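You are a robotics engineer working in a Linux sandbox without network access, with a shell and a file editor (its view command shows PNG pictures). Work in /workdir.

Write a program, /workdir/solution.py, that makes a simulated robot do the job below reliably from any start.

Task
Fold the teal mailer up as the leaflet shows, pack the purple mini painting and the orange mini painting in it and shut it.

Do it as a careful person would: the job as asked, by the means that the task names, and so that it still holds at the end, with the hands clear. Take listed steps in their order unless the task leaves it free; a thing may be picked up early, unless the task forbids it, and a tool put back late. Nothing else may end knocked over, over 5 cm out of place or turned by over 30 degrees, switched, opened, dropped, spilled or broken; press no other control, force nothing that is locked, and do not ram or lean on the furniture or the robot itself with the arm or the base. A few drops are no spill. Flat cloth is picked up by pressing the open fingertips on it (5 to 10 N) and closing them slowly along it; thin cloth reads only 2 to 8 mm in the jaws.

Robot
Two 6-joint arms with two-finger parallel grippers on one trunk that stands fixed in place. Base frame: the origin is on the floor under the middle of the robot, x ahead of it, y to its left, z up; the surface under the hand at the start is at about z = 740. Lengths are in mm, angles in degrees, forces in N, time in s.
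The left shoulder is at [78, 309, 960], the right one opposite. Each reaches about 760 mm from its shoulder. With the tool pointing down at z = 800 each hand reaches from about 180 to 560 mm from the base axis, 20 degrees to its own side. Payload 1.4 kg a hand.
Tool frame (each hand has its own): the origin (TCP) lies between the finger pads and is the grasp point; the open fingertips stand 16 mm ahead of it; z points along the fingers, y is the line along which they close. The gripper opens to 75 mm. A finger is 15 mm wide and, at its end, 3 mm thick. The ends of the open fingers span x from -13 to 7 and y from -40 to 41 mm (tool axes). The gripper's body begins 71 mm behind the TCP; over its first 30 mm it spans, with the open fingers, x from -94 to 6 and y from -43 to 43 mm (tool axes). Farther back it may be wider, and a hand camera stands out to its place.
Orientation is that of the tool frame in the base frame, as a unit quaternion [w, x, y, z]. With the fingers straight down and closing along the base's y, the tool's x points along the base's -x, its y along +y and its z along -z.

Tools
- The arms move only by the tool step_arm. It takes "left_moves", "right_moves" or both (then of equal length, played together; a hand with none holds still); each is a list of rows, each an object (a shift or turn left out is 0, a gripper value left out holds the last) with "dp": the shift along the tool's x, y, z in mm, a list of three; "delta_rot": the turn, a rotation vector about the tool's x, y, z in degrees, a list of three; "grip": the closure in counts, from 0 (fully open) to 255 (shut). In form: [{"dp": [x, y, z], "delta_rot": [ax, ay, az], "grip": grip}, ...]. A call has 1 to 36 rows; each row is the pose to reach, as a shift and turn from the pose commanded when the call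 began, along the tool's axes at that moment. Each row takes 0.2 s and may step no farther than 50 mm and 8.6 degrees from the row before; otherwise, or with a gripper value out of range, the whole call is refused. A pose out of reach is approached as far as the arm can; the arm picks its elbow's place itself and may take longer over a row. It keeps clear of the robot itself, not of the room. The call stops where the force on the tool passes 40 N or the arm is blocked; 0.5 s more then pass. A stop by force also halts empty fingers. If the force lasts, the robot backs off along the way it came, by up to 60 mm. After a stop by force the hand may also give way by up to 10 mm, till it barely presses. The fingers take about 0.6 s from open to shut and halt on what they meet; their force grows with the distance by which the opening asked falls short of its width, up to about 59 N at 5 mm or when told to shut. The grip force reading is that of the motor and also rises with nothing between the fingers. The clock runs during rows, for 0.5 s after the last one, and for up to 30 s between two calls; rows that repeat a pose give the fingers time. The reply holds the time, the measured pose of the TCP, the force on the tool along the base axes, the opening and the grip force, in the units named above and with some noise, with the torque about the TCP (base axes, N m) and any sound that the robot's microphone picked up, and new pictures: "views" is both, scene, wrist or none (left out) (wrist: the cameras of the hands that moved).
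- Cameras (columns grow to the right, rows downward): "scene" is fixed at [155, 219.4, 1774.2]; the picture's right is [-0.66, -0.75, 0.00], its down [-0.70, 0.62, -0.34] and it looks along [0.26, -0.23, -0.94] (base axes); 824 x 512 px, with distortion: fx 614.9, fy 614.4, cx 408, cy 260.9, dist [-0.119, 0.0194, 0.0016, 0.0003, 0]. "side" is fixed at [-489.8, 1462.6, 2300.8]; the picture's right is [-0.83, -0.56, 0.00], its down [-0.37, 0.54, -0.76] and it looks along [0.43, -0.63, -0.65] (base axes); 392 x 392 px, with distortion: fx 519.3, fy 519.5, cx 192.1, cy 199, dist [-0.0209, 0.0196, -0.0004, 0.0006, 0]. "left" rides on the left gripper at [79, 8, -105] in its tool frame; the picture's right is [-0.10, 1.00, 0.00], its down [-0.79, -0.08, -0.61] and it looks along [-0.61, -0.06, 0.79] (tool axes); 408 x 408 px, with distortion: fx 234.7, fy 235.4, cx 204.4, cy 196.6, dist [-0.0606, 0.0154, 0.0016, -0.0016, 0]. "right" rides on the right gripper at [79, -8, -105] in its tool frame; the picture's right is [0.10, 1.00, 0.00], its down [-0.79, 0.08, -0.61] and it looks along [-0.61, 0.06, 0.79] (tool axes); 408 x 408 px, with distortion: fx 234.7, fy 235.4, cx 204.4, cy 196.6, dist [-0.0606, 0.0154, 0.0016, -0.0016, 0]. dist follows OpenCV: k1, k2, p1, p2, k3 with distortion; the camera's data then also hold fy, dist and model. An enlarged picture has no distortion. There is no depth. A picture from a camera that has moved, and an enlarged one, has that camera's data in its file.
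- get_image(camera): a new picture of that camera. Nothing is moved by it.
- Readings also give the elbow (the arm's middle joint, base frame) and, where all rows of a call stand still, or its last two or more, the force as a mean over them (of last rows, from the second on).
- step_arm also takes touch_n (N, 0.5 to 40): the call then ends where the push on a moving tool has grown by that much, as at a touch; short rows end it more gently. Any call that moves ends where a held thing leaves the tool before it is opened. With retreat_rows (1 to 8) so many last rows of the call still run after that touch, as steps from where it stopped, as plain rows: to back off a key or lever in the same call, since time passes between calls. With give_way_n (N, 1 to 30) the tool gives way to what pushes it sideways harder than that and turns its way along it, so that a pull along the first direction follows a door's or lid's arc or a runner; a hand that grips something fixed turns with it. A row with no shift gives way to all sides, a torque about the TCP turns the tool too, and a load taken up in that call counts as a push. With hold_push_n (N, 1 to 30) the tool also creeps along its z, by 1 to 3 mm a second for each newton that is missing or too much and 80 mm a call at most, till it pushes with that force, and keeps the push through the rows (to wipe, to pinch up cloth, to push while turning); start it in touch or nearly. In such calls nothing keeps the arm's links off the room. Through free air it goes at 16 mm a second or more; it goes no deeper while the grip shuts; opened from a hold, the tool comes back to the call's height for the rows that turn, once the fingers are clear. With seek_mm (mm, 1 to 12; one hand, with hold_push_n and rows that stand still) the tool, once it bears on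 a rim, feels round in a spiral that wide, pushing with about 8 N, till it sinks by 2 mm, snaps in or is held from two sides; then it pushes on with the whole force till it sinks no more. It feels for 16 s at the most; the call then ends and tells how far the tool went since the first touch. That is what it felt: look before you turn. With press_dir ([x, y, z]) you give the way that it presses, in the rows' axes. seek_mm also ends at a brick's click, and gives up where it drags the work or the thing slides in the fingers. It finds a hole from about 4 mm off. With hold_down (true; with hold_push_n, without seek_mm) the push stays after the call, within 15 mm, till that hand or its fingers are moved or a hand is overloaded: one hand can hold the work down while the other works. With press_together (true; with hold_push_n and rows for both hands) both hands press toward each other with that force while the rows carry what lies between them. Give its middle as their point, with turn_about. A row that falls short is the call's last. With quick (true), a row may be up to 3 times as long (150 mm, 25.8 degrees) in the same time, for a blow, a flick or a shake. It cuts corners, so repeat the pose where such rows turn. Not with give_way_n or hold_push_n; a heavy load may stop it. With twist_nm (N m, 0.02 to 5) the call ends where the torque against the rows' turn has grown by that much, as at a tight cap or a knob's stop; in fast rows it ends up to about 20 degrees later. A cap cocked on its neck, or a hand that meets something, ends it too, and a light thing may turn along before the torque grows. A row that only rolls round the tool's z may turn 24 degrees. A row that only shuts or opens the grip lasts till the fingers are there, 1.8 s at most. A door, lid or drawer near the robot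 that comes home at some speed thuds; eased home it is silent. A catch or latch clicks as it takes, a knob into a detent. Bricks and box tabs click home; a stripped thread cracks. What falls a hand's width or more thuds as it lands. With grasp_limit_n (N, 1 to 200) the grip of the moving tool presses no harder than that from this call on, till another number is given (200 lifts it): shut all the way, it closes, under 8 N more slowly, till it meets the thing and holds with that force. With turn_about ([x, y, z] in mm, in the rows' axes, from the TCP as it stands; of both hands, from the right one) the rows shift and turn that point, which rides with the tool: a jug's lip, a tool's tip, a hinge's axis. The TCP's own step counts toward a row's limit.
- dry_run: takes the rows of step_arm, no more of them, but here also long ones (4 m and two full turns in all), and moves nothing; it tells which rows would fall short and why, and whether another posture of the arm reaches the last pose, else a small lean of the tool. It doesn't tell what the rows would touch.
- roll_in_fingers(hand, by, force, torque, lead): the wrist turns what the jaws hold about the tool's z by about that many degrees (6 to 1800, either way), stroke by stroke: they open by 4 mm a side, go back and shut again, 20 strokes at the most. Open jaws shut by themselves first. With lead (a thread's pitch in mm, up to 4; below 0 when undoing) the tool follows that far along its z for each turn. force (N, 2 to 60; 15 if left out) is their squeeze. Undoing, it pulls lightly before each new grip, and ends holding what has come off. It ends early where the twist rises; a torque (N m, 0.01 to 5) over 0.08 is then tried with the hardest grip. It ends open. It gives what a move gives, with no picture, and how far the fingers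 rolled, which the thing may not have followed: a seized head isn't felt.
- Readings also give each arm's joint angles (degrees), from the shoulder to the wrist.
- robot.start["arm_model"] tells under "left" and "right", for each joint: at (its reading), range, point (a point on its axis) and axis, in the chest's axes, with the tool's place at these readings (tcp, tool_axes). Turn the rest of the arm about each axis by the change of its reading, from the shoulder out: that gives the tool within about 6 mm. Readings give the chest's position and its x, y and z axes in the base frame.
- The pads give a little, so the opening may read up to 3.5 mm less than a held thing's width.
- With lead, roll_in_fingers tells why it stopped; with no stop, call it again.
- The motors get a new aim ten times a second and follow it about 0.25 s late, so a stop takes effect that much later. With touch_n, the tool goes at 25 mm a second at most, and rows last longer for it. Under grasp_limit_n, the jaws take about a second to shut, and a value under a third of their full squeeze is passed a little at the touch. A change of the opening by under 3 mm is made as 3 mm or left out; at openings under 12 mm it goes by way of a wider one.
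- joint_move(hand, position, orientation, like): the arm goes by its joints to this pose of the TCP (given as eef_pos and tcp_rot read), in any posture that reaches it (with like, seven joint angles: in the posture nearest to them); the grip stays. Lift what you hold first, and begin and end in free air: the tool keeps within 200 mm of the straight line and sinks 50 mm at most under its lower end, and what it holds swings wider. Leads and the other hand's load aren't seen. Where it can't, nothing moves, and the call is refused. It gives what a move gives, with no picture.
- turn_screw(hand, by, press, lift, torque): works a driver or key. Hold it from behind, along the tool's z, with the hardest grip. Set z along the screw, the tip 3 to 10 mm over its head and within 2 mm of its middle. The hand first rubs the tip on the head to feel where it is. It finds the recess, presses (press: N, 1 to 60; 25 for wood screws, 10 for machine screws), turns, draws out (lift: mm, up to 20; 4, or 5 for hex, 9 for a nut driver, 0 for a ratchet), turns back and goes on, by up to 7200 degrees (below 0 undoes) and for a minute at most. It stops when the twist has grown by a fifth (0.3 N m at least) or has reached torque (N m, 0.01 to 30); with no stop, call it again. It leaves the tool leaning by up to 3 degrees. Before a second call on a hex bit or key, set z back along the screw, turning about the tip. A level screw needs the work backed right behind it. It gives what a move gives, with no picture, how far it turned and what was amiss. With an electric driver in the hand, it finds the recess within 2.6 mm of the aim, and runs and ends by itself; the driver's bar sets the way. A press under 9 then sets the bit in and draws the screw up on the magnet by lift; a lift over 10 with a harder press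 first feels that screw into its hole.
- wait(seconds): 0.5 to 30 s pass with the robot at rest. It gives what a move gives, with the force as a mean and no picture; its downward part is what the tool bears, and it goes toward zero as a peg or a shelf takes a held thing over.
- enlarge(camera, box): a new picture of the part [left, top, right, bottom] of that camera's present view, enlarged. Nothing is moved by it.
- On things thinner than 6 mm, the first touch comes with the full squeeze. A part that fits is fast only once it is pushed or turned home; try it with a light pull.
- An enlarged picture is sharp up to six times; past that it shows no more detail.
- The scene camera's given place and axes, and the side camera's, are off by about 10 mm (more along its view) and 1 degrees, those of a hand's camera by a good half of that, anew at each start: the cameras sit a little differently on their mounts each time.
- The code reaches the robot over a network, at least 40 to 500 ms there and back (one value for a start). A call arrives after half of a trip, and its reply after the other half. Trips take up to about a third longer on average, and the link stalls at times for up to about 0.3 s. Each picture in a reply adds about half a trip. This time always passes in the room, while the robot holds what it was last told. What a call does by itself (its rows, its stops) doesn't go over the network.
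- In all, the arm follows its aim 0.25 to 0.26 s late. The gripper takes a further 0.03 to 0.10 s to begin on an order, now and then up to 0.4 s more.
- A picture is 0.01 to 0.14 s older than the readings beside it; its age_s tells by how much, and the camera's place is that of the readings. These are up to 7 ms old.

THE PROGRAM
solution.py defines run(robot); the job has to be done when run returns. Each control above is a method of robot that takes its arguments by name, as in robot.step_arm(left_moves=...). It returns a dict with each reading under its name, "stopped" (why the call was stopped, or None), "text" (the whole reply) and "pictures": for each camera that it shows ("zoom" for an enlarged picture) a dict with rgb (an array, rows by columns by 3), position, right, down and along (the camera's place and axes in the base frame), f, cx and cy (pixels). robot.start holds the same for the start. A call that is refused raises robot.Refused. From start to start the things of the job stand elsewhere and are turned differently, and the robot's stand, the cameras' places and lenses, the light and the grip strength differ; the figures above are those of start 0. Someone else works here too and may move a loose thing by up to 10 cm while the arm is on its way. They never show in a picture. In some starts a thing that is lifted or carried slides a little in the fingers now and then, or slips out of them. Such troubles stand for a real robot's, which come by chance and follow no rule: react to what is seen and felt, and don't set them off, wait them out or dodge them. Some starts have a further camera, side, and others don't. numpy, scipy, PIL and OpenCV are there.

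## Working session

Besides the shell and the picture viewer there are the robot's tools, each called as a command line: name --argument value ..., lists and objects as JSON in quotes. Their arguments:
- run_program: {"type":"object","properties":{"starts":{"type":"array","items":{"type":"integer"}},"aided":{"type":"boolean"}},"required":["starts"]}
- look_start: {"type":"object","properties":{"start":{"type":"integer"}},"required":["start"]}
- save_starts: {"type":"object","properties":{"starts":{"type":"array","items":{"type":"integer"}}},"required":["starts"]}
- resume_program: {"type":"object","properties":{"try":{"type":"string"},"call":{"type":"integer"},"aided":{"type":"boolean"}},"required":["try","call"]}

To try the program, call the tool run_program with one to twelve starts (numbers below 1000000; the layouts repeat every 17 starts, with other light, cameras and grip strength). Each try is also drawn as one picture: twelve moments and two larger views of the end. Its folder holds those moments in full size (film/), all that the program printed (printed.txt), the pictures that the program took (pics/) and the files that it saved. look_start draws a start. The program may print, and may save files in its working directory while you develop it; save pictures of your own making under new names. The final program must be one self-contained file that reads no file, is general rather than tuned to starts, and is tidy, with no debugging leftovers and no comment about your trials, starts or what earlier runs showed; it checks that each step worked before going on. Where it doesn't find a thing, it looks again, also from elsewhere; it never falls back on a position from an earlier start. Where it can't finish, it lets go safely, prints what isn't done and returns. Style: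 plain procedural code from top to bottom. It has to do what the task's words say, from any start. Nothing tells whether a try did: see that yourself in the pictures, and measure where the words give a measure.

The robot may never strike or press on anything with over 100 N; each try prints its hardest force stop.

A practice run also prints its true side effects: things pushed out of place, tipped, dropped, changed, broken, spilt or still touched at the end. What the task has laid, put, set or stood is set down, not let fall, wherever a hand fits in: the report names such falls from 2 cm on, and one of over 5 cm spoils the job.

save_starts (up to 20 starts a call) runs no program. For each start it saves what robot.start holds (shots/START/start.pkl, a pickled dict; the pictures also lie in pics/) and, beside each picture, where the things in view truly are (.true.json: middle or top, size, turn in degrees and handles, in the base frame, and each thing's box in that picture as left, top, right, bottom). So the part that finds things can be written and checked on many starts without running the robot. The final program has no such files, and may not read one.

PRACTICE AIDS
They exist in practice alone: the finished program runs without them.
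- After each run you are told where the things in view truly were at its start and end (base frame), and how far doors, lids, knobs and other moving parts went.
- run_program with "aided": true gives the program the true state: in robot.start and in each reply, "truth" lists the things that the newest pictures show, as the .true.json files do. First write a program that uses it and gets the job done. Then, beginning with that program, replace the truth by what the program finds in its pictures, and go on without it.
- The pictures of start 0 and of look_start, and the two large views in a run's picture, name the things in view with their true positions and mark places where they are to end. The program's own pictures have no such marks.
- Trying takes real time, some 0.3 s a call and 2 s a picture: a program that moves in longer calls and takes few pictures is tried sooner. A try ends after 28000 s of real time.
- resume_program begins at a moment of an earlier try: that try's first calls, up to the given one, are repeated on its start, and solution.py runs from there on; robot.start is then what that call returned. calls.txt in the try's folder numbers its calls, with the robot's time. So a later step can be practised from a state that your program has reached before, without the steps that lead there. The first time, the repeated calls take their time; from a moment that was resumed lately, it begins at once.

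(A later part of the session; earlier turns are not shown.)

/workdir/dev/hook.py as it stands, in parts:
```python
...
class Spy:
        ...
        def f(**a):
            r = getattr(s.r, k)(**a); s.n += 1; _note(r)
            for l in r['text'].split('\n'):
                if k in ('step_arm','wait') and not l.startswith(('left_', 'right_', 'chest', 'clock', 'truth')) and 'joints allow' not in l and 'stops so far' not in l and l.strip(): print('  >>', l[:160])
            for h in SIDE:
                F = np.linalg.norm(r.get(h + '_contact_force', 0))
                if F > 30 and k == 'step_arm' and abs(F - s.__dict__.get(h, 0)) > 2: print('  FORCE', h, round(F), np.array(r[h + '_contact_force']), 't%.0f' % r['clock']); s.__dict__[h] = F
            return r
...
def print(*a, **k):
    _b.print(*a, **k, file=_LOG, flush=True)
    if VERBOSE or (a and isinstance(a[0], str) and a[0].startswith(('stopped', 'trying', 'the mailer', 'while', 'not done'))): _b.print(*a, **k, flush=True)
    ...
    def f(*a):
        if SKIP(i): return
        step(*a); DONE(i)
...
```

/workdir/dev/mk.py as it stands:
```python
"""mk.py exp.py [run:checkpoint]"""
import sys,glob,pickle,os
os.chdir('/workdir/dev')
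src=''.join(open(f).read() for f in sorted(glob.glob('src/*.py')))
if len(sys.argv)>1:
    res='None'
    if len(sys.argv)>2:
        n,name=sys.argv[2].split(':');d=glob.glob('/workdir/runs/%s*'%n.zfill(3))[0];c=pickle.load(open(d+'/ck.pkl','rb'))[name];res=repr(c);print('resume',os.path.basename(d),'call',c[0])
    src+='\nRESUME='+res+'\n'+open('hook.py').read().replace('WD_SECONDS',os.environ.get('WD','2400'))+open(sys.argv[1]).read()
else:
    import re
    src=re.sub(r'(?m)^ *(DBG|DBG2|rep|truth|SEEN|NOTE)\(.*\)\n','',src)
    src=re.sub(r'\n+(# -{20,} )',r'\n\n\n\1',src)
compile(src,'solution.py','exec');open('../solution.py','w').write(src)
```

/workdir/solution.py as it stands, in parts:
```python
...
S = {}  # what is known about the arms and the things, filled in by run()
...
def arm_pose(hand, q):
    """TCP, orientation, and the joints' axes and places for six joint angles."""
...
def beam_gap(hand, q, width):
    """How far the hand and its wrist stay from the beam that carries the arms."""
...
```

```bash
cd /workdir; sed -n 985,1088p solution.py | grep -v '^$'; for s in 120 127; do n=$(grep -n joint_move runs/109_start$s/calls.txt | head -1 | cut -d: -f1); echo "== $s"; awk -v n=$n 'NR>n-24 && NR<n+1 {printf "%s:%s%s ", $1, $2, ($4=="step_arm"?"":"["$4"]")}' runs/109_start$s/calls.txt; echo; done
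cd dev; cat > x2.py <<'EOF'
LAST = 2
_send = send
def send(rows, **o):
    try: _send(rows, **o)
    except Trouble:
        import traceback; print('  TROUBLE', [f.name + ':' + str(f.lineno) for f in traceback.extract_stack()[-6:-1]]); print(S['reply']['text'][:700])
        for h, own in rows.items(): print(h, 'zero', S[h]['zero'], 'last q', own[-1][0], arm_pose(h, own[-1][0])[0], 'beam', [round(beam_gap(h, q, 75)) for q, _ in own][-12:])
        raise
EOF
WD=20000 python3 mk.py x2.py
```

```text
        raise Trouble("the %s painting was not found" % colour)
    return min(partly, key=lambda seen: seen[1])[0]
def grasp_room(waypoint):
    """How easily the right hand comes down to a waypoint without touching the mailer."""
    return min(measure("right", raised(waypoint, z)) for z in (0, 70) for measure in (margin, card_gap))
def painting_grasp(place, level=False):
    """The least slanted waypoint that takes a painting across its width, or None.
    The level grasp, for packing, is off the middle, so that the gripper's body clears the box's left wall.
    """
    slants = [(0, 0)] if level else sorted(((a, b) for a in range(-15, 16, 5) for b in range(-35, 26, 5)),
                                           key=lambda slant: 3 * abs(slant[0]) + abs(slant[1]))
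    for slant in slants:
        turns = [rot(UP * (place[2] + flip)) @ DOWN @ rot([*slant, 0]) for flip in (0, 180)]
        best = max((way(vec(*place[:2], TABLE + 5) + level * 13 * axes[:, 0], axes, 68) for axes in turns), key=grasp_room)
        if grasp_room(best) > 3:
            return best
    return None
def draw_in(place):
    """Draw a painting that can't be gripped where it lies toward a handier spot, by a fingertip on its top."""
    top, onward = vec(*place[:2], TABLE + PAINTING[2]), unit(vec(310 - place[0], -270 - place[1], 0))
    slants = ((vec(1, -.2, 0), 42), (vec(60, -420, top[2]) - top, 25), (vec(60, -420, top[2]) - top, 50))
    presses = [way(top, tool_axes(leaning(toward, lean), np.cross(UP, toward)) @ rot(-90 * UP), SHUT, -3 * UP)
               for toward, lean in slants]
    presses = [press for press in presses if card_gap("right", press) > 0]
    if not presses:
        raise Trouble("the mailer is in the way of a painting")
    hold_down("right", first_fit("right", presses))
    move({"right": [here("right", distance * onward, push=2 * onward - 3 * UP) for distance in (10, 60)]}, step=5)
    let_up("right")
    park("right")
def take_painting(colour, level=False):
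    """Grip a painting where it lies. Returns its place and the grasp, or None if that is to be level and can't be."""
    for _ in range(6):
        place = find_painting(colour)
        grasp = painting_grasp(place, level)
        if grasp is None:
            if level:
                return None
            draw_in(place)
            continue
        travel("right", raised(grasp, 70))
        seen = see_painting(photo("right"), colour)
        if not seen or np.linalg.norm(seen[0][:2] - place[:2]) > 20:
            park("right")
            continue
        if seen[1] < 4:
            grasp = painting_grasp(seen[0], level) or dict(grasp, point=grasp["point"] + (seen[0] - place) * (1, 1, 0))
            place = seen[0]
        travel("right", raised(grasp, 40))
        move({"right": [raised(grasp, 24)]})
        settle("right")
        move({"right": [grasp]}, step=8)
        move({"right": [dict(grasp, width=SHUT)]}, dwell=4, grasp_limit_n=GRIP)
        if holds_painting():
            return place, grasp
        move({"right": [dict(grasp, width=OPEN), raised(grasp, 70)]}, grasp_limit_n=200)
        park("right")
    raise Trouble("the %s painting could not be gripped" % colour)
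def holds_painting():
    return abs(opening("right") - PAINTING[1] + 1) < 5 and S["reply"]["right_grip_force"] > GRIP / 4
def set_aside(colour):
    """Lay a painting by the table's right edge, clear of the folding and where it can be gripped upright."""
    aside = max(-335, S["table"]["right"] + 80)
    for _ in range(4):
        place = find_painting(colour)
        inmost = (CORNERS @ rot([0, 0, place[2]]).T)[:, 1].max() + place[1]
        if inmost < aside + 40 and painting_grasp(place, level=True):
            return
        others = [find_painting(other) for other in ("purple", "orange") if other not in (colour, *S["packed"])]
        place, grasp = take_painting(colour)
        spots = [vec(x, aside, TABLE + 5) for x in range(int(max(280, S["table"]["near"] + 70)), 521, 10)]
        spots.sort(key=lambda spot: .01 * abs(spot[0] - 520 * (colour == "orange"))
                   - min([135] + [np.linalg.norm(spot[:2] - other[:2]) for other in others]))
        goal = first_fit("right", [dict(grasp, point=spot, axes=rot(UP * (turn + flip - place[2])) @ grasp["axes"], width=SHUT)
                                   for spot in spots for turn in (0, 25, -25, 50, -50) for flip in (0, 180)])
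        move({"right": [here("right", 24 * UP)]})
        move({"right": route("right", here("right"), raised(goal, 24))[1]}, step=20, turn=5)
        if holds_painting():
            move({"right": [dict(goal, push=-1.5 * UP)]}, step=6)
        move({"right": [here("right", width=70)]}, dwell=2, grasp_limit_n=200)
        move({"right": [here("right", 35 * UP)]})
        park("right")
    raise Trouble("the %s painting could not be set aside" % colour)
# ---------------------------------------------------------------- sliding the blank
# Pairs of inside corners of the blank's outline that two fingertips can steer it by.
CORNER_PAIRS = [((-144, -64), (144, 64)), ((-144, 64), (144, -64)), ((-100, 123), (144, -64)), ((100, 123), (-144, -64)),
                ((-100, 123), (100, 123))]
== 120
279:487.9 280:498.5[wait] 281:500.5 282:503.9 283:505.4 284:507.0 285:507.1[get_image] 286:513.2 287:514.2 288:515.0 289:515.7 290:516.6 291:520.0 292:523.5 293:525.3 294:526.1 295:527.3 296:529.1 297:529.8 298:531.2 299:533.0 300:540.0 301:543.0 302:543.8[joint_move] 
== 127
109:169.7 110:170.9 111:172.0 112:174.2 113:177.8 114:180.1 115:180.3[get_image] 116:184.0 117:187.1 118:187.3[get_image] 119:188.6 120:189.5 121:190.3 122:191.2 123:192.4 124:193.3 125:194.8 126:196.5 127:197.4 128:198.9 129:200.6 130:203.7 131:206.0 132:206.9[joint_move] 
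```

run_program --starts '[124]' --aided true

```text
start 124: the program ran to its end; ended at 122 s after 84 calls; force stops 0; side effects: none; picture: runs/110_start124/film.png
truly, at the start (base frame, mm): teal mailer middle [280.0, 42.0, 741.0], turned -84.0 degrees; purple mini painting middle [244.0, -334.0, 749.0], turned 78.0 degrees; teal mailer inside top [284.0, 42.0, 743.0], turned -84.0 degrees; orange mini painting middle [521.0, -201.0, 749.0], turned 18.0 degrees; teal mailer back wall middle [368.0, 51.0, 741.0], turned to -0.0 degrees (shut 90.0, open 0.0); teal mailer left back ear middle [355.0, 160.0, 741.0], turned to 0.0 degrees (shut 90.0, open 0.0); teal mailer left outer wall middle [267.0, 161.0, 741.0], turned to -0.0 degrees (shut 90.0, open 0.0); teal mailer right inner wall middle [301.0, -146.0, 741.0], turned to 0.0 degrees (shut 90.0, open 0.0); teal mailer left wall top middle [264.0, 196.0, 741.0], turned to 0.0 degrees (shut 90.0, open 0.0); teal mailer lid middle [454.0, 60.0, 741.0], turned to -0.0 degrees (shut 90.0, open 0.0); teal mailer left lid wing middle [443.0, 160.0, 741.0], turned to 0.0 degrees (shut 90.0, open 0.0); teal mailer right wall top middle [297.0, -112.0, 741.0], turned to 0.0 degrees (shut 90.0, open 0.0); teal mailer front wall middle [193.0, 32.0, 741.0], turned to 0.0 degrees (shut 90.0, open 0.0); teal mailer right back ear middle [378.0, -58.0, 741.0], turned to 0.0 degrees (shut 90.0, open 0.0); teal mailer left inner wall middle [260.0, 230.0, 741.0], turned to 0.0 degrees (shut 90.0, open 0.0); teal mailer left front ear middle [182.0, 142.0, 741.0], turned to -0.0 degrees (shut 90.0, open 0.0)
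truly, at the end (base frame, mm): teal mailer middle [280.0, 42.0, 741.0], turned -84.0 degrees; purple mini painting middle [269.0, -340.0, 749.0], turned -3.0 degrees; teal mailer inside top [284.0, 42.0, 743.0], turned -84.0 degrees; orange mini painting middle [510.0, -349.0, 749.0], turned -3.0 degrees; teal mailer left inner wall middle [260.0, 230.0, 741.0], turned to 0.0 degrees (shut 90.0, open 0.0); teal mailer right inner wall middle [301.0, -146.0, 741.0], turned to 0.0 degrees (shut 90.0, open 0.0); teal mailer left wall top middle [264.0, 196.0, 741.0], turned to 0.0 degrees (shut 90.0, open 0.0); teal mailer right wall top middle [297.0, -112.0, 741.0], turned to 0.0 degrees (shut 90.0, open 0.0); teal mailer left outer wall middle [267.0, 161.0, 741.0], turned to -0.0 degrees (shut 90.0, open 0.0); teal mailer left back ear middle [355.0, 160.0, 741.0], turned to 0.0 degrees (shut 90.0, open 0.0); teal mailer right outer wall middle [293.0, -78.0, 741.0], turned to -0.0 degrees (shut 90.0, open 0.0); teal mailer right front ear middle [206.0, -77.0, 741.0], turned to -0.0 degrees (shut 90.0, open 0.0); teal mailer left lid wing middle [443.0, 160.0, 741.0], turned to 0.0 degrees (shut 90.0, open 0.0); teal mailer left front ear middle [182.0, 142.0, 741.0], turned to -0.0 degrees (shut 90.0, open 0.0); teal mailer right back ear middle [378.0, -58.0, 741.0], turned to 0.0 degrees (shut 90.0, open 0.0); teal mailer back wall middle [368.0, 51.0, 741.0], turned to -0.0 degrees (shut 90.0, open 0.0)
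truly, parts that move: teal mailer back wall turns from 90 (shut) to 0 (open) degrees: -0 at the start, -0 to -0 on the way, -0 at the end; teal mailer left back ear turns from 90 (shut) to 0 (open) degrees: 0 at the start, 0 to 0 on the way, 0 at the end; teal mailer left outer wall turns from 90 (shut) to 0 (open) degrees: -0 at the start, -0 to -0 on the way, -0 at the end; teal mailer right inner wall turns from 90 (shut) to 0 (open) degrees: 0 at the start, 0 to 0 on the way, 0 at the end; teal mailer left wall top turns from 90 (shut) to 0 (open) degrees: 0 at the start, 0 to 0 on the way, 0 at the end; teal mailer lid turns from 90 (shut) to 0 (open) degrees: -0 at the start, -0 to -0 on the way, -0 at the end; teal mailer left lid wing turns from 90 (shut) to 0 (open) degrees: 0 at the start, 0 to 0 on the way, 0 at the end; teal mailer right wall top turns from 90 (shut) to 0 (open) degrees: 0 at the start, 0 to 0 on the way, 0 at the end
the mailer is folded, packed and shut
```

```bash
cd /workdir; cp dev/final_b.py solution.py; d=$(ls -d runs/110_*); awk '/===== finding/{p=1} p' $d/log.txt | cut -c1-330 | head -32
```

```text
===== finding the mailer real 54 cpu 10 {'near': np.float64(135.0), 'far': np.float64(670.0), 'right': np.float64(-590.0)}
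== ck s1 65 t100
===== laying the purple painting aside real 70 cpu 10 
== ck s2 84 t122
===== laying the orange painting aside real 85 cpu 11 
the mailer is folded, packed and shut
```

```bash
cd /workdir; md5sum solution.py dev/final_b.py; wc -l solution.py; ls runs | tail -20; cat runs/109_start124/calls.txt | tail -60; cat runs/109_start124/printed.txt
```

```text
be604a4350ad0f81ee3a984ff35a9eed  solution.py
be604a4350ad0f81ee3a984ff35a9eed  dev/final_b.py
2075 solution.py
105_start108
105_start111
105_start113
105_start117
105_start118
105_start119
106_start108
107_start108
108_start108
109_start120
109_start121
109_start122
109_start123
109_start124
109_start125
109_start126
109_start127
109_start128
109_start129
110_start124
53 83.3 s get_image
54 88.1 s step_arm
55 88.9 s step_arm
56 90.3 s step_arm
57 92.0 s step_arm
58 92.8 s step_arm
59 94.0 s step_arm
60 95.7 s step_arm
61 97.3 s step_arm
62 98.5 s step_arm
63 99.3 s joint_move
64 100.2 s joint_move
65 100.3 s get_image
66 100.5 s get_image
67 100.7 s get_image
68 103.3 s step_arm
69 103.4 s get_image
70 108.2 s step_arm
71 109.0 s step_arm
72 110.4 s step_arm
73 112.2 s step_arm
74 113.1 s step_arm
75 114.3 s step_arm
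76 115.9 s step_arm
77 117.6 s step_arm
78 118.8 s step_arm
79 119.6 s joint_move
80 120.5 s joint_move
81 120.6 s get_image
82 120.8 s get_image
83 121.0 s get_image
84 123.6 s step_arm
85 123.7 s get_image
86 128.4 s step_arm
87 129.2 s step_arm
88 130.7 s step_arm
89 132.3 s step_arm
90 133.1 s step_arm
91 134.3 s step_arm
92 136.0 s step_arm
93 137.6 s step_arm
94 138.9 s step_arm
95 139.7 s joint_move
96 140.5 s joint_move
97 140.6 s get_image
98 140.8 s get_image
99 141.0 s get_image
100 143.6 s step_arm
101 143.7 s get_image
102 148.5 s step_arm
103 149.3 s step_arm
104 150.8 s step_arm
105 152.4 s step_arm
106 153.2 s step_arm
107 154.4 s step_arm
108 156.3 s step_arm
109 157.9 s step_arm
110 159.2 s step_arm
111 160.0 s joint_move
112 160.8 s joint_move
trying again, as a move was cut short: out of reach
trying again, as a move was cut short: out of reach
trying again, as a move was cut short: out of reach
stopped, as a move was cut short: out of reach
not done: laying the purple painting aside; laying the orange painting aside; laying the blank out; lifting the back wall; folding the front wall up; folding the back wall up; folding the right ears in; folding the left ears in; locking the right side; locking the left side; packing the purple painting; packing the orange painting; folding the right wing and the flap in; folding the left wing in; shutting the lid; taking the hands away
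```

```bash
cd /workdir/dev; cat src/20_arm*; cat src/50_handle*
```

```text
# ---------------------------------------------------------------- the arms

WRIST_TO_TCP = vec(44.05, 0, 166.25)
FLANGE = vec([0, 0, 1], [0, 1, 0], [-1, 0, 0])
TIP = vec(2, 0, 16)  # end of the shut fingers, in the tool frame
STIFFNESS = np.radians([80, 80, 80, 10, 10, 10])  # N m for each degree of lag
FRICTION = vec(.25, .85, .58, .52, .57, .38)  # lag at which a joint starts to move
FLEX = vec(.04, .04, .04, .4, .4, .4)  # degrees for each N m, unseen by the motors
PLAY = vec(.19, .05, .04, .07, .06, .06)  # backlash, unseen by the motors
SHUT, OPEN = 0.0, 75.0
GRIP = 20  # the usual squeeze
MOST_ROWS = 33  # in one call
# Balls (x, y, z, radius in the tool frame) that cover one finger and the gripper's body.
FINGER_BALLS = vec((2, 1, 12, 6), (-5, 3, -2, 12), (-5, 5, -20, 13), (-28, 5, -22, 13), (-5, 10, -42, 14),
                   (-32, 10, -42, 15), (-58, 10, -45, 15), (-84, 10, -54, 14))
BODY_BALLS = vec(*[(x, y, -70, 19) for x in (-82, -57, -31, -6) for y in (-29, 0, 29)],
                 *[(-44, 0, z, 33) for z in (-105, -135, -165)],
                 *[(x, 0, -119, 12) for x in (5, 28, 50)], (85, 0, -118, 26))


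def arm_pose(hand, q):
    """TCP, orientation, and the joints' axes and places for six joint angles."""
    swing = rot([0, 0, q[0]])
    base = vec(60, 300 * SIDE[hand], 960)
    upper, fore, link = (swing @ rot([0, a, 0]) for a in np.cumsum(q[1:4]))
    shoulder = base + swing @ vec(20, 0, 0)
    elbow = shoulder + upper @ vec(0, 0, 264)
    pitch = elbow + fore @ vec(245, 0, 60)
    wrist = pitch + link @ vec(74.05, 0, 0)
    yawed = link @ rot([0, 0, q[4]])
    axes = yawed @ rot([q[5], 0, 0]) @ FLANGE
    joints = vec(UP, swing[:, 1], swing[:, 1], swing[:, 1], link[:, 2], yawed[:, 0])
    return wrist + axes @ WRIST_TO_TCP, axes, joints, vec(base, shoulder, elbow, pitch, wrist, wrist)


def arm_joints(hand, tcp, axes):
    """Joint angles for a pose, and how many degrees they stay within their ranges."""
    wrist = tcp - axes @ WRIST_TO_TCP - vec(60, 300 * SIDE[hand], 960)
    swing = np.arctan2(wrist[1], wrist[0])
    m = rot([0, 0, -np.degrees(swing)]) @ axes @ FLANGE.T
    pitch = np.arctan2(-m[2, 0], m[0, 0])
    r = np.hypot(*wrist[:2]) - 20 - 74.05 * np.cos(pitch)
    z = wrist[2] + 74.05 * np.sin(pitch)
    upper, fore = 264.0, np.hypot(245, 60)
    spare = upper + fore - np.hypot(r, z)
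    d = np.clip(np.hypot(r, z), 50, upper + fore - .01)
    shoulder = np.arctan2(r, z) - np.arccos((upper ** 2 + d * d - fore ** 2) / (2 * upper * d))
    elbow = np.pi - np.arccos((upper ** 2 + fore ** 2 - d * d) / (2 * upper * fore)) - np.arctan2(245, 60)
    q = np.degrees([swing, shoulder, elbow, pitch - shoulder - elbow,
                    np.arcsin(np.clip(m[1, 0], -1, 1)), np.arctan2(-m[1, 2], m[1, 1])])
    return q, min(88 - abs(q[3]), 88 - abs(q[4]), 118 - abs(q[5]), 85 - q[2], q[2] + 70, spare - 2)


def weight_torque(hand, q):
    """The torque that the arm's own weight puts on each joint."""
    _, axes, joints, at = arm_pose(hand, q)
    masses = [(1.4, (at[1] + at[2]) / 2, 2), (1.0, (at[2] + at[3]) / 2, 3), (.45, (at[3] + at[4]) / 2, 4),
              (.4, at[4] + axes @ vec(0, 0, 25), 5), (.7, at[4] + axes @ vec(2, 0, 85), 6)]
    torque = np.zeros(6)
    for kg, centre, carried_by in masses:
        lever = (centre - at[:carried_by]) / 1000
        torque[:carried_by] += (joints[:carried_by] * np.cross(lever, -9.81 * kg * UP)).sum(1)
    return torque


def lever_arms(hand, q, tip):
    """Joint torques (rows) for unit forces (columns) at a point of the tool."""
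    tcp, axes, joints, at = arm_pose(hand, q)
    return np.cross(joints, tcp + axes @ tip - at) / 1000


def give(hand, q, lead, load):
    """How far the links stand from the motors' readings, apart from the zero offsets."""
    return FLEX * (weight_torque(hand, q) - load) - PLAY * lead / FRICTION


def read_pose(hand):
    reply = S["reply"]
    w, x, y, z = reply[hand + "_tcp_rot"]
    return vec(*reply[hand + "_eef_pos"]), Rotation.from_quat([x, y, z, w]).as_matrix()


def read_joints(hand):
    """The links' angles as well as they are known, without the zero offsets."""
    arm = S[hand]
    q = arm_joints(hand, *read_pose(hand))[0]
    return q + give(hand, q, arm["lead"], lever_arms(hand, q, arm["tip"]) @ arm["push"])


def true_pose(hand):
    return arm_pose(hand, read_joints(hand) + S[hand]["zero"])[:2]


def true_tip(hand):
    tcp, axes = true_pose(hand)
    return tcp + axes @ S[hand]["tip"]


def opening(hand):
    return S["reply"][hand + "_opening"]


def take_over(hand):
    """Start planning afresh from where the arm stands."""
    arm = S[hand]
    arm.update(command=read_pose(hand), lead=np.zeros(6), trim=np.zeros(6), push=np.zeros(3))
    arm["pose"] = true_pose(hand)


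def way(point, axes, width=None, push=(0, 0, 0), tip=TIP):
    """A waypoint: where a point of the tool is to be, and the force that it is to exert."""
    return dict(point=vec(*point), axes=axes, width=width, push=vec(*push), tip=tip)


def raised(waypoint, height):
    """The waypoint higher up, without its push."""
    return dict(waypoint, point=waypoint["point"] + height * UP, push=np.zeros(3))


def beam_gap(hand, q, width):
    """How far the hand and its wrist stay from the beam that carries the arms."""
    tcp, axes, _, joints = arm_pose(hand, q)
    jaw = 22 + width / 2
    parts = vec((85, 0, -118), (-44, 0, -100), (-80, -30, -70), (-80, 30, -70), (0, jaw, -50), (0, -jaw, -50))
    beyond = np.vstack([joints[3:5], tcp + parts @ axes.T])[:, ::2] - (159, 852)
    distance = np.linalg.norm(np.maximum(beyond, 0), axis=1) + np.minimum(beyond.max(1), 0)
    return (distance - (49, 38, 23, 37, 30, 30, 24, 24)).min()


def margin(hand, waypoint):
    """About how many degrees the command for a waypoint stays within what the arm may do."""
    q, spare = arm_joints(hand, waypoint["point"] - waypoint["axes"] @ waypoint["tip"], waypoint["axes"])
    if spare < 0:
        return spare
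    q = q - S[hand]["zero"] + lever_arms(hand, q, waypoint["tip"]) @ waypoint["push"] * (1 / STIFFNESS + FLEX)
    width = OPEN if waypoint["width"] is None else waypoint["width"]
    return min(arm_joints(hand, *arm_pose(hand, q)[:2])[1], beam_gap(hand, q, width) / 3)


def motor_aim(hand, tcp, axes, push, tip):
    """Joint command that gets the tool to a true pose against friction, flex and a load."""
    arm = S[hand]
    q = arm_joints(hand, tcp, axes)[0]
    change = q - arm_joints(hand, *arm["pose"])[0]
    arm["lead"] = np.clip(arm["lead"] + 6 * change, -FRICTION, FRICTION)
    arm["trim"] = arm["trim"] * np.exp(-abs(change).max() / 8)
    arm.update(pose=(tcp, axes), push=push, tip=tip)
    load = lever_arms(hand, q, tip) @ push
    return q - arm["zero"] - give(hand, q, arm["lead"], load) + arm["lead"] + arm["trim"] + load / STIFFNESS


def call(control, **arguments):
    """Use one of the robot's controls, keeping its readings and counting the clicks that it heard."""
    try:
        reply = S["reply"] = getattr(S["robot"], control)(**arguments)
    except S["robot"].Refused as refusal:
        for hand in SIDE:
            take_over(hand)
        raise Trouble("a move was refused: %s" % refusal)
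    S["clicks"] += "".join(re.findall("heard:.*", reply["text"])).count("click")
    return reply


def short_steps(rows):
    """The rows, with more put in wherever two lie too far apart for the robot."""
    def length(hand, first, second):
        (start, start_axes), (end, end_axes) = arm_pose(hand, first)[:2], arm_pose(hand, second)[:2]
        return max(np.linalg.norm(end - start) / 47, np.linalg.norm(rotvec(start_axes.T @ end_axes)) / 8.3)

    dense = {hand: [(arm_joints(hand, *S[hand]["command"])[0], None)] for hand in rows}
    for stage in zip(*rows.values()):
        count = 1 + int(max(length(hand, dense[hand][-1][0], q) for hand, (q, _) in zip(rows, stage)))
        for hand, (q, width) in zip(rows, stage):
            dense[hand] += [(between, None) for between in np.linspace(dense[hand][-1][0], q, count + 1)[1:-1]] + [(q, width)]
    return {hand: own[1:] for hand, own in dense.items()}


def robot_rows(hand, rows):
    """Rows as step_arm takes them, relative to the present command, which the last one then replaces."""
    start, start_axes = S[hand]["command"]
    moves = []
    for q, width in rows:
        tcp, axes = S[hand]["command"] = arm_pose(hand, q)[:2]
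        moves.append(dict(dp=(start_axes.T @ (tcp - start)).tolist(), delta_rot=rotvec(start_axes.T @ axes).tolist()))
        if width is not None:
            moves[-1]["grip"] = int(np.clip(round(255 * (1 - width / OPEN)), 0, 255))
    return moves


def send(rows, **options):
    """Play lists of (joint command, opening), one for each hand that moves.

    Whatever comes away from a finger pad, even loose card, ends a call early and resets both hands'
    commands; the resting hand then gets its command again and the remaining rows are played.
    """
    for _ in range(max(map(len, rows.values())) // 30 + 8):
        rows = short_steps(rows)
        moves = {hand + "_moves": robot_rows(hand, own[:MOST_ROWS]) for hand, own in rows.items()}
        reply = call("step_arm", **moves, **options)
        if reply["stopped"] and "left the tool" in reply["text"]:
            row = max(map(int, re.findall(r"stopped in row (\d+)", reply["text"])), default=MOST_ROWS)
            rows = {hand: own[np.clip(row, 1, len(own)) - 1:] for hand, own in rows.items()}
            resting = {hand: [(arm_joints(hand, *S[hand]["command"])[0], None)] for hand in SIDE if hand not in rows}
            for hand in SIDE:
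                S[hand]["command"] = read_pose(hand)
            if resting:
                send(resting)
        elif reply["stopped"] or "out of reach" in reply["text"]:
            for hand in SIDE if reply["stopped"] else rows:
                take_over(hand)
            raise Trouble("a move was cut short: %s" % (reply["stopped"] or "out of reach"))
        else:
            rows = {hand: own[MOST_ROWS:] for hand, own in rows.items()}
            if not any(rows.values()):
                return
    raise Trouble("a move was cut short again and again")


def move(paths, step=22, turn=5, dwell=0, **options):
    """Take each hand in paths along straight lines through its waypoints, all in step."""
    for hand, path in paths.items():
        if min(arm_joints(hand, w["point"] - w["axes"] @ w["tip"], w["axes"])[1] for w in path) < 0:
            raise Trouble("the %s arm can't reach a waypoint" % hand)
    rows = {hand: [] for hand in paths}
    for index in range(max(map(len, paths.values()))):
        legs, count = {}, 1
        for hand, path in paths.items():
            goal = path[min(index, len(path) - 1)]
            tcp, axes = S[hand]["pose"]
            point, push = tcp + axes @ goal["tip"], S[hand]["push"]
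            shift, twist, more = goal["point"] - point, rotvec(axes.T @ goal["axes"]), goal["push"] - push
            legs[hand] = point, axes, push, shift, twist, more, goal
            count = max(count, np.linalg.norm(shift) / step, np.linalg.norm(twist) / turn, np.linalg.norm(more) / 1.5)
        for part in np.linspace(0, 1, int(np.ceil(count)) + 1)[1:]:
            for hand, (point, axes, push, shift, twist, more, goal) in legs.items():
                now = axes @ rot(twist * part)
                q = motor_aim(hand, point + shift * part - now @ goal["tip"], now, push + more * part, goal["tip"])
                rows[hand].append((q, goal["width"]))
    send({hand: own + own[-1:] * dwell for hand, own in rows.items()}, **options)


def settle(*hands):
    """Nudge free hands the rest of the way that joint friction kept them from."""
    for _ in range(3):
        rows = {}
        for hand in hands:
            arm = S[hand]
            tcp, axes = arm["pose"]
            if np.linalg.norm(true_tip(hand) - tcp - axes @ arm["tip"]) < .9:
                continue
            error = arm_joints(hand, tcp, axes)[0] - read_joints(hand) - arm["zero"]
            lag = error + arm["lead"] + arm["trim"]
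            sign = np.sign(error)
            lead = np.where(abs(error) > .07, sign * np.maximum(sign * lag, .75 * FRICTION), lag - error)
            arm["lead"] = np.clip(lead, -FRICTION, FRICTION)
            arm["trim"] = np.clip(lead - arm["lead"], -FRICTION, FRICTION)
            rows[hand] = [(motor_aim(hand, tcp, axes, arm["push"], arm["tip"]), None)]
        if not rows:
            return
        send(rows)


def here(hand, shift=(0, 0, 0), width=None, push=(0, 0, 0)):
    """The hand's present waypoint, shifted."""
    tcp, axes = S[hand]["pose"]
    tip = S[hand]["tip"]
    return way(tcp + axes @ tip + shift, axes, width, push, tip)


def eased(hand):
    """A waypoint where the hand has truly got to, with no push."""
    return dict(here(hand), point=true_tip(hand))


def open_up(hand, width):
    """Stop pushing, so that the hand stays where it is, and then open the jaws."""
    move({hand: [eased(hand)]})
    move({hand: [here(hand, width=width)]}, dwell=2, grasp_limit_n=200)


def catch_up(points, share=(1, 1, 1), most=25):
    """Aim farther and farther beyond given points, till fingertips that are held back get there."""
    for _ in range(4):
        lags = {hand: (point - true_tip(hand)) * share for hand, point in points.items()}
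        if max(map(np.linalg.norm, lags.values())) < 1.5:
            return
        paths = {hand: [here(hand, .8 * lag, push=S[hand]["push"])] for hand, lag in lags.items()}
        if max(np.linalg.norm(paths[hand][0]["point"] - point) for hand, point in points.items()) > most:
            return
        move(paths, step=4)


def swing_path(hand, start, goal):
    """Waypoints from start to goal by way of the joints, so that no joint passes its end, without dipping."""
    first, last = (arm_joints(hand, w["point"] - w["axes"] @ w["tip"], w["axes"])[0] for w in (start, goal))
    height = (start["point"] + start["axes"] @ (goal["tip"] - start["tip"]))[2]
    path = []
    for part in np.linspace(0, 1, 3 + int(np.abs(last - first).max() / 8))[1:]:
        tcp, axes = arm_pose(hand, first + (last - first) * part)[:2]
        point = tcp + axes @ goal["tip"]
        point[2] = max(point[2], min(TABLE + 200, height + (goal["point"][2] - height) * part))
        path.append(dict(goal, point=point, axes=axes))
    return path


def hand_balls(hand, waypoint, width):
    """Centres and radii of balls that cover a hand and its forearm."""
    tcp = waypoint["point"] - waypoint["axes"] @ waypoint["tip"]
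    _, _, spindles, joints = arm_pose(hand, arm_joints(hand, tcp, waypoint["axes"])[0])
    balls = np.vstack([(FINGER_BALLS + (0, width / 2, 0, 0)) * (1, side, 1, 1) for side in (1, -1)] + [BODY_BALLS])
    links = np.vstack([np.linspace(joints[4], joints[3], 3), np.linspace(joints[3], joints[2], 8),
                       joints[4] + 64 * spindles[4]])
    return np.vstack([tcp + balls[:, :3] @ waypoint["axes"].T, links]), np.r_[balls[:, 3], np.full(len(links), 44)]
< truncated lines 314-335 >
                for centres, radii in (hand_balls(hand, waypoint, width) for width in widths)]
        return np.min(gaps, 0)

    def lack(path, needed):
        return max(0, (needed - vec(*map(room, path))).max())

    def detours(end, needed):
        """Straight ways out from one end, with their lengths and what room they lack."""
        shifts = [vec(-back, out * SIDE[hand], up) for up in (0, 40, 90, 140) for out in (0, 70, 140) for back in (0, 60)]
        for shift in shifts + [-distance * end["axes"][:, 2] for distance in (50, 100)]:
            steps = [dict(end, point=end["point"] + shift * part) for part in (.25, .5, .75, 1)]
            yield np.linalg.norm(shift), lack(steps, needed), steps[-1]

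    first, last = (np.minimum(room(end) - 1, 15) for end in (start, goal))
    direct, best = swing_path(hand, start, goal), (np.inf, [])
    if not lack(direct, np.minimum(first, last)):
        return 0, direct
    needed = np.r_[15, 15, 15, min(first[3], last[3])]
    pairs = itertools.product(detours(start, first), detours(goal, last))
    for (_, early, out), (_, late, back) in sorted(pairs, key=lambda p: p[0][0] + p[1][0] + 50 * (p[0][1] + p[1][1]))[:200]:
        swing = [out] + swing_path(hand, out, back)
        best = min(best, (max(early, late, lack(swing, needed)), swing + [goal]), key=lambda option: option[0])
        if best[0] <= 0:
            break
    return best


def parking(hand):
    return way((290, 35 + 295 * SIDE[hand], 960), rot(-25 * SIDE[hand] * UP) @ rot([0, -5, 0]) @ DOWN, OPEN)


def travel(hand, goal):
    """Take a hand through free air to a goal, by way of its parking place if need be."""
    lack, path = route(hand, here(hand), goal)
    if lack > 8:
        stop = dict(parking(hand), width=None)
        legs = route(hand, here(hand), stop), route(hand, stop, goal)
        NOTE('  LACK', hand, round(lack), round(legs[0][0]), round(legs[1][0]), __import__('sys')._getframe(1).f_code.co_name)
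        if max(legs[0][0], legs[1][0]) < lack - 3:
            path = legs[0][1] + legs[1][1]
    move({hand: path}, step=36, turn=7, grasp_limit_n=200)


def park(*hands):
    """Take hands that are not there yet to their parking places, the one with the freer way first."""
    away = [hand for hand in hands
            if np.linalg.norm(here(hand)["point"] - parking(hand)["point"]) > 5 or opening(hand) < OPEN - 3]
    if len(away) > 1:
        away.sort(key=lambda hand: route(hand, here(hand), parking(hand))[0])
    for hand in away:
        travel(hand, parking(hand))


def backed(waypoint, distance):
    """The waypoint drawn back along the fingers, without its push."""
    return dict(waypoint, point=waypoint["point"] - distance * waypoint["axes"][:, 2], push=np.zeros(3))


def withdraw(hand):
    """Set down or let go of whatever the hand is at, and draw it back as far as the arm allows."""
    while hand == "right" and holds_painting() and TABLE + 5 < true_tip(hand)[2] < here(hand)["point"][2] + 8:
        move({hand: [here(hand, -4 * UP)]})
    open_up(hand, min(OPEN, opening(hand) + 20))
    ways = [backed(here(hand), 60), raised(backed(here(hand), 30), 40), raised(here(hand), 50), here(hand)]
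    move({hand: [max(ways, key=lambda waypoint: min(margin(hand, waypoint), 2))]}, step=12)


def reset_posture(hand):
    """Bring the arm's posture and the robot's commanded pose back in line with the plan."""
    tcp, axes = S[hand]["command"]
    x, y, z, w = Rotation.from_matrix(axes).as_quat()
    call("joint_move", hand=hand, position=tcp.tolist(), orientation=[w, x, y, z])


def free_hands():
    """After a step has gone wrong, bring both hands to their parking places; one that holds the mailer down lets go last."""
    hands = sorted(("right", "left"), key=lambda hand: S[hand]["push"][2] < -2)
    for act in (withdraw, park, park, reset_posture):
        for hand in hands:
            try:
                act(hand)
            except Trouble as trouble:
                print("while freeing the %s hand, %s" % (hand, trouble))

def find_painting(colour):
    """Look for a painting from more and more places till it is seen whole."""
    stands = [None, (340, -200, 0), (420, -120, 0), (300, -280, -20), (330, -60, 20), (440, -260, 0)]
    partly = []
    for stand in stands:
        if stand:
            travel("right", way((*stand[:2], 930), rot(stand[2] * UP) @ rot([0, -4, 0]) @ DOWN, OPEN))
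        for name in ("right", "scene"):
            seen = see_painting(photo(name), colour)
            if seen and seen[1] < 5:
                return seen[0]
            partly += [seen] if seen else []
    if not partly:
        raise Trouble("the %s painting was not found" % colour)
    return min(partly, key=lambda seen: seen[1])[0]


def grasp_room(waypoint):
    """How easily the right hand comes down to a waypoint without touching the mailer."""
    return min(measure("right", raised(waypoint, z)) for z in (0, 70) for measure in (margin, card_gap))


def painting_grasp(place, level=False):
    """The least slanted waypoint that takes a painting across its width, or None.

    The level grasp, for packing, is off the middle, so that the gripper's body clears the box's left wall.
    """
    slants = [(0, 0)] if level else sorted(((a, b) for a in range(-15, 16, 5) for b in range(-35, 26, 5)),
                                           key=lambda slant: 3 * abs(slant[0]) + abs(slant[1]))
    for slant in slants:
        turns = [rot(UP * (place[2] + flip)) @ DOWN @ rot([*slant, 0]) for flip in (0, 180)]
        best = max((way(vec(*place[:2], TABLE + 5) + level * 13 * axes[:, 0], axes, 68) for axes in turns), key=grasp_room)
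        if grasp_room(best) > 3:
            return best
    return None


def draw_in(place):
    """Draw a painting that can't be gripped where it lies toward a handier spot, by a fingertip on its top."""
    top, onward = vec(*place[:2], TABLE + PAINTING[2]), unit(vec(310 - place[0], -270 - place[1], 0))
    slants = ((vec(1, -.2, 0), 42), (vec(60, -420, top[2]) - top, 25), (vec(60, -420, top[2]) - top, 50))
    presses = [way(top, tool_axes(leaning(toward, lean), np.cross(UP, toward)) @ rot(-90 * UP), SHUT, -3 * UP)
               for toward, lean in slants]
    presses = [press for press in presses if card_gap("right", press) > 0]
    if not presses:
        raise Trouble("the mailer is in the way of a painting")
    hold_down("right", first_fit("right", presses))
    move({"right": [here("right", distance * onward, push=2 * onward - 3 * UP) for distance in (10, 60)]}, step=5)
    let_up("right")
    park("right")


def take_painting(colour, level=False):
    """Grip a painting where it lies. Returns its place and the grasp, or None if that is to be level and can't be."""
    for _ in range(6):
        place = find_painting(colour)
        grasp = painting_grasp(place, level)
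        if grasp is None:
            if level:
                return None
            draw_in(place)
            continue
        travel("right", raised(grasp, 70))
        seen = see_painting(photo("right"), colour)
        if not seen or np.linalg.norm(seen[0][:2] - place[:2]) > 20:
            park("right")
            continue
        if seen[1] < 4:
            grasp = painting_grasp(seen[0], level) or dict(grasp, point=grasp["point"] + (seen[0] - place) * (1, 1, 0))
            place = seen[0]
        travel("right", raised(grasp, 40))
        move({"right": [raised(grasp, 24)]})
        settle("right")
        move({"right": [grasp]}, step=8)
        move({"right": [dict(grasp, width=SHUT)]}, dwell=4, grasp_limit_n=GRIP)
        if holds_painting():
            return place, grasp
        move({"right": [dict(grasp, width=OPEN), raised(grasp, 70)]}, grasp_limit_n=200)
        park("right")
    raise Trouble("the %s painting could not be gripped" % colour)


def holds_painting():
    return abs(opening("right") - PAINTING[1] + 1) < 5 and S["reply"]["right_grip_force"] > GRIP / 4


def set_aside(colour):
    """Lay a painting by the table's right edge, clear of the folding and where it can be gripped upright."""
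    aside = max(-335, S["table"]["right"] + 80)
    for _ in range(4):
        place = find_painting(colour)
        inmost = (CORNERS @ rot([0, 0, place[2]]).T)[:, 1].max() + place[1]
        if inmost < aside + 40 and painting_grasp(place, level=True):
            return
        others = [find_painting(other) for other in ("purple", "orange") if other not in (colour, *S["packed"])]
        place, grasp = take_painting(colour)
        spots = [vec(x, aside, TABLE + 5) for x in range(int(max(280, S["table"]["near"] + 70)), 521, 10)]
        spots.sort(key=lambda spot: .01 * abs(spot[0] - 520 * (colour == "orange"))
                   - min([135] + [np.linalg.norm(spot[:2] - other[:2]) for other in others]))
        goal = first_fit("right", [dict(grasp, point=spot, axes=rot(UP * (turn + flip - place[2])) @ grasp["axes"], width=SHUT)
                                   for spot in spots for turn in (0, 25, -25, 50, -50) for flip in (0, 180)])
        move({"right": [here("right", 24 * UP)]})
        move({"right": route("right", here("right"), raised(goal, 24))[1]}, step=20, turn=5)
        if holds_painting():
            move({"right": [dict(goal, push=-1.5 * UP)]}, step=6)
        move({"right": [here("right", width=70)]}, dwell=2, grasp_limit_n=200)
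        move({"right": [here("right", 35 * UP)]})
        park("right")
    raise Trouble("the %s painting could not be set aside" % colour)


# ---------------------------------------------------------------- sliding the blank

# Pairs of inside corners of the blank's outline that two fingertips can steer it by.
CORNER_PAIRS = [((-144, -64), (144, 64)), ((-144, 64), (144, -64)), ((-100, 123), (144, -64)), ((100, 123), (-144, -64)),
                ((-100, 123), (100, 123))]


def on_blank(place, x, y):
    return vec(place[0], place[1], TABLE) + rot([0, 0, place[2]]) @ vec(x, y, 0)


def slide_path(start, goal, count=12):
    """Places from start to goal that keep the blank short of the table's far limit."""
    outline = np.vstack([panel[3] for panel in PANELS.values()])
    first, last = on_blank(start, 0, 55), on_blank(goal, 0, 55)
    path = []
    for part in np.linspace(0, 1, count + 1):
        turn = start[2] + wrap(goal[2] - start[2]) * part
        x, y, _ = first + (last - first) * part - rot([0, 0, turn]) @ vec(0, 55, 0)
        farthest = x + (outline @ vec(cos(turn), -sin(turn))).max()
        path.append(vec(x - max(0, farthest - S["table"]["far"] + 10) * (0 < part < 1), y, turn))
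    return path


def fingertip_tracks(hand, corner, path):
    """For several leans of a shut hand, waypoints that come down before a corner and follow it as far as they can."""
    mouth = corner + np.sign(corner) * ((10, 3) if corner[1] > 100 else (6, 6))
    points = [on_blank(path[0], *mouth)] + [on_blank(place, *corner) for place in path]
    for lean, bearing in ((15, None), (20, 70), (20, 110), (22, 25), (25, None), (35, None), (45, None)):
        track = []
        for before, point in zip(points[:1] + points, points):
            if bearing is None:
                toward = (vec(60, 420 * SIDE[hand], 0) - point) * (1, 1, 0)
            else:
                toward = vec(cos(bearing), SIDE[hand] * sin(bearing), 0)
            axes = tool_axes(leaning(toward, lean), np.cross(UP, toward if bearing and bearing < 90 else -toward))
            onward = (point - before) / (np.linalg.norm(point - before) + 1e-6)
            hard = way(point, axes, SHUT, 4 * onward - 2 * UP)
            if min(margin(hand, hard), margin(hand, raised(hard, 50))) < 3 or point[0] < S["table"]["near"] + 12:
                break
            track.append(dict(hard, push=1.6 * (onward - UP)))
        yield lean, track, [hand_balls(hand, waypoint, SHUT) for waypoint in track]


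def plan_slide(path):
    """The two hands' tracks that take the blank farthest along a path, with the least lean."""
    best = 0, {}
    for pair in CORNER_PAIRS:
        for corners in (pair, pair[::-1]):
            options = [fingertip_tracks(hand, corner, path) for hand, corner in zip(SIDE, corners)]
            for left, right in itertools.product(*options):
                count = ([arm_gap(*balls) > 5 for balls in zip(left[2], right[2])] + [False]).index(False)
                score = count - max(left[0], right[0]) / 12 - (left[0] + right[0]) / 100
                if count > 2 and (score > best[0] or not best[1]):
                    best = score, {"left": left[1][:count], "right": right[1][:count]}
    if not best[1]:
        raise Trouble("no corners of the blank can be reached")
    return best[1]


def steer(tracks):
    """Draw fingertips lightly over the table along their tracks, pulling as hard as friction asks."""
    pulls = {hand: np.zeros(3) for hand in tracks}
    stages = list(zip(*tracks.values()))
    for stage in stages + stages[-1:] * 3:
        move({hand: [dict(goal, push=goal["push"] + pulls[hand])] for hand, goal in zip(tracks, stage)}, step=8)
        lags = {hand: (goal["point"] - true_tip(hand)) * (1, 1, 0) for hand, goal in zip(tracks, stage)}
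        NOTE('   ', *[f"{h[0]} lag{lags[h][:2]} z{true_tip(h)[2]-TABLE:.1f} pull{np.linalg.norm(pulls[h]):.1f}" for h in tracks])
        if stage is stages[-1] and max(map(np.linalg.norm, lags.values())) < 3:
            return
        for hand, lag in lags.items():
            pulls[hand] += .1 * lag
            pulls[hand] *= min(1, 4 / (np.linalg.norm(pulls[hand]) + 1e-6))


def slide_blank(goal):
    """Steer the blank to a place with a fingertip of each hand in a corner of its outline."""
    for _ in range(9):
        park("left", "right")
        locate("right")
        NOTE('  slide from', S['place'], 'to', goal)
        x, y, turn = S["place"] - goal
        if -15 < x < 9 and abs(y) < 22 and abs(wrap(turn)) < 5:
            return
        path = slide_path(S["place"], goal)
        tracks = plan_slide(path)
        NOTE('  plan', [(loc(t[0]['point']).round(), round(np.degrees(np.arccos(-t[0]['axes'][2,2]))), len(t)) for t in tracks.values()])
        for hand in SIDE:
            travel(hand, raised(tracks[hand][0], 50))
        locate("right")
        seen, S["place"] = S["place"], path[0]
        if np.linalg.norm(wrap(seen - path[0]) * (1, 1, 3)) > 15:
            S["place"] = seen
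            continue
        for track in tracks.values():
            track[:2] = [carried(waypoint, seen) for waypoint in track[:2]]
        move({hand: [raised(tracks[hand][0], 8)] for hand in SIDE})
        settle(*SIDE)
        move({hand: [dict(tracks[hand][0], push=-3 * UP)] for hand in SIDE}, step=4)
        steer({hand: track[1:] for hand, track in tracks.items()})
        move({hand: [eased(hand), raised(eased(hand), 50)] for hand in SIDE}, step=12)
        S["place"] = path[len(tracks["left"]) - 2]
    raise Trouble("the blank could not be slid into place")
```

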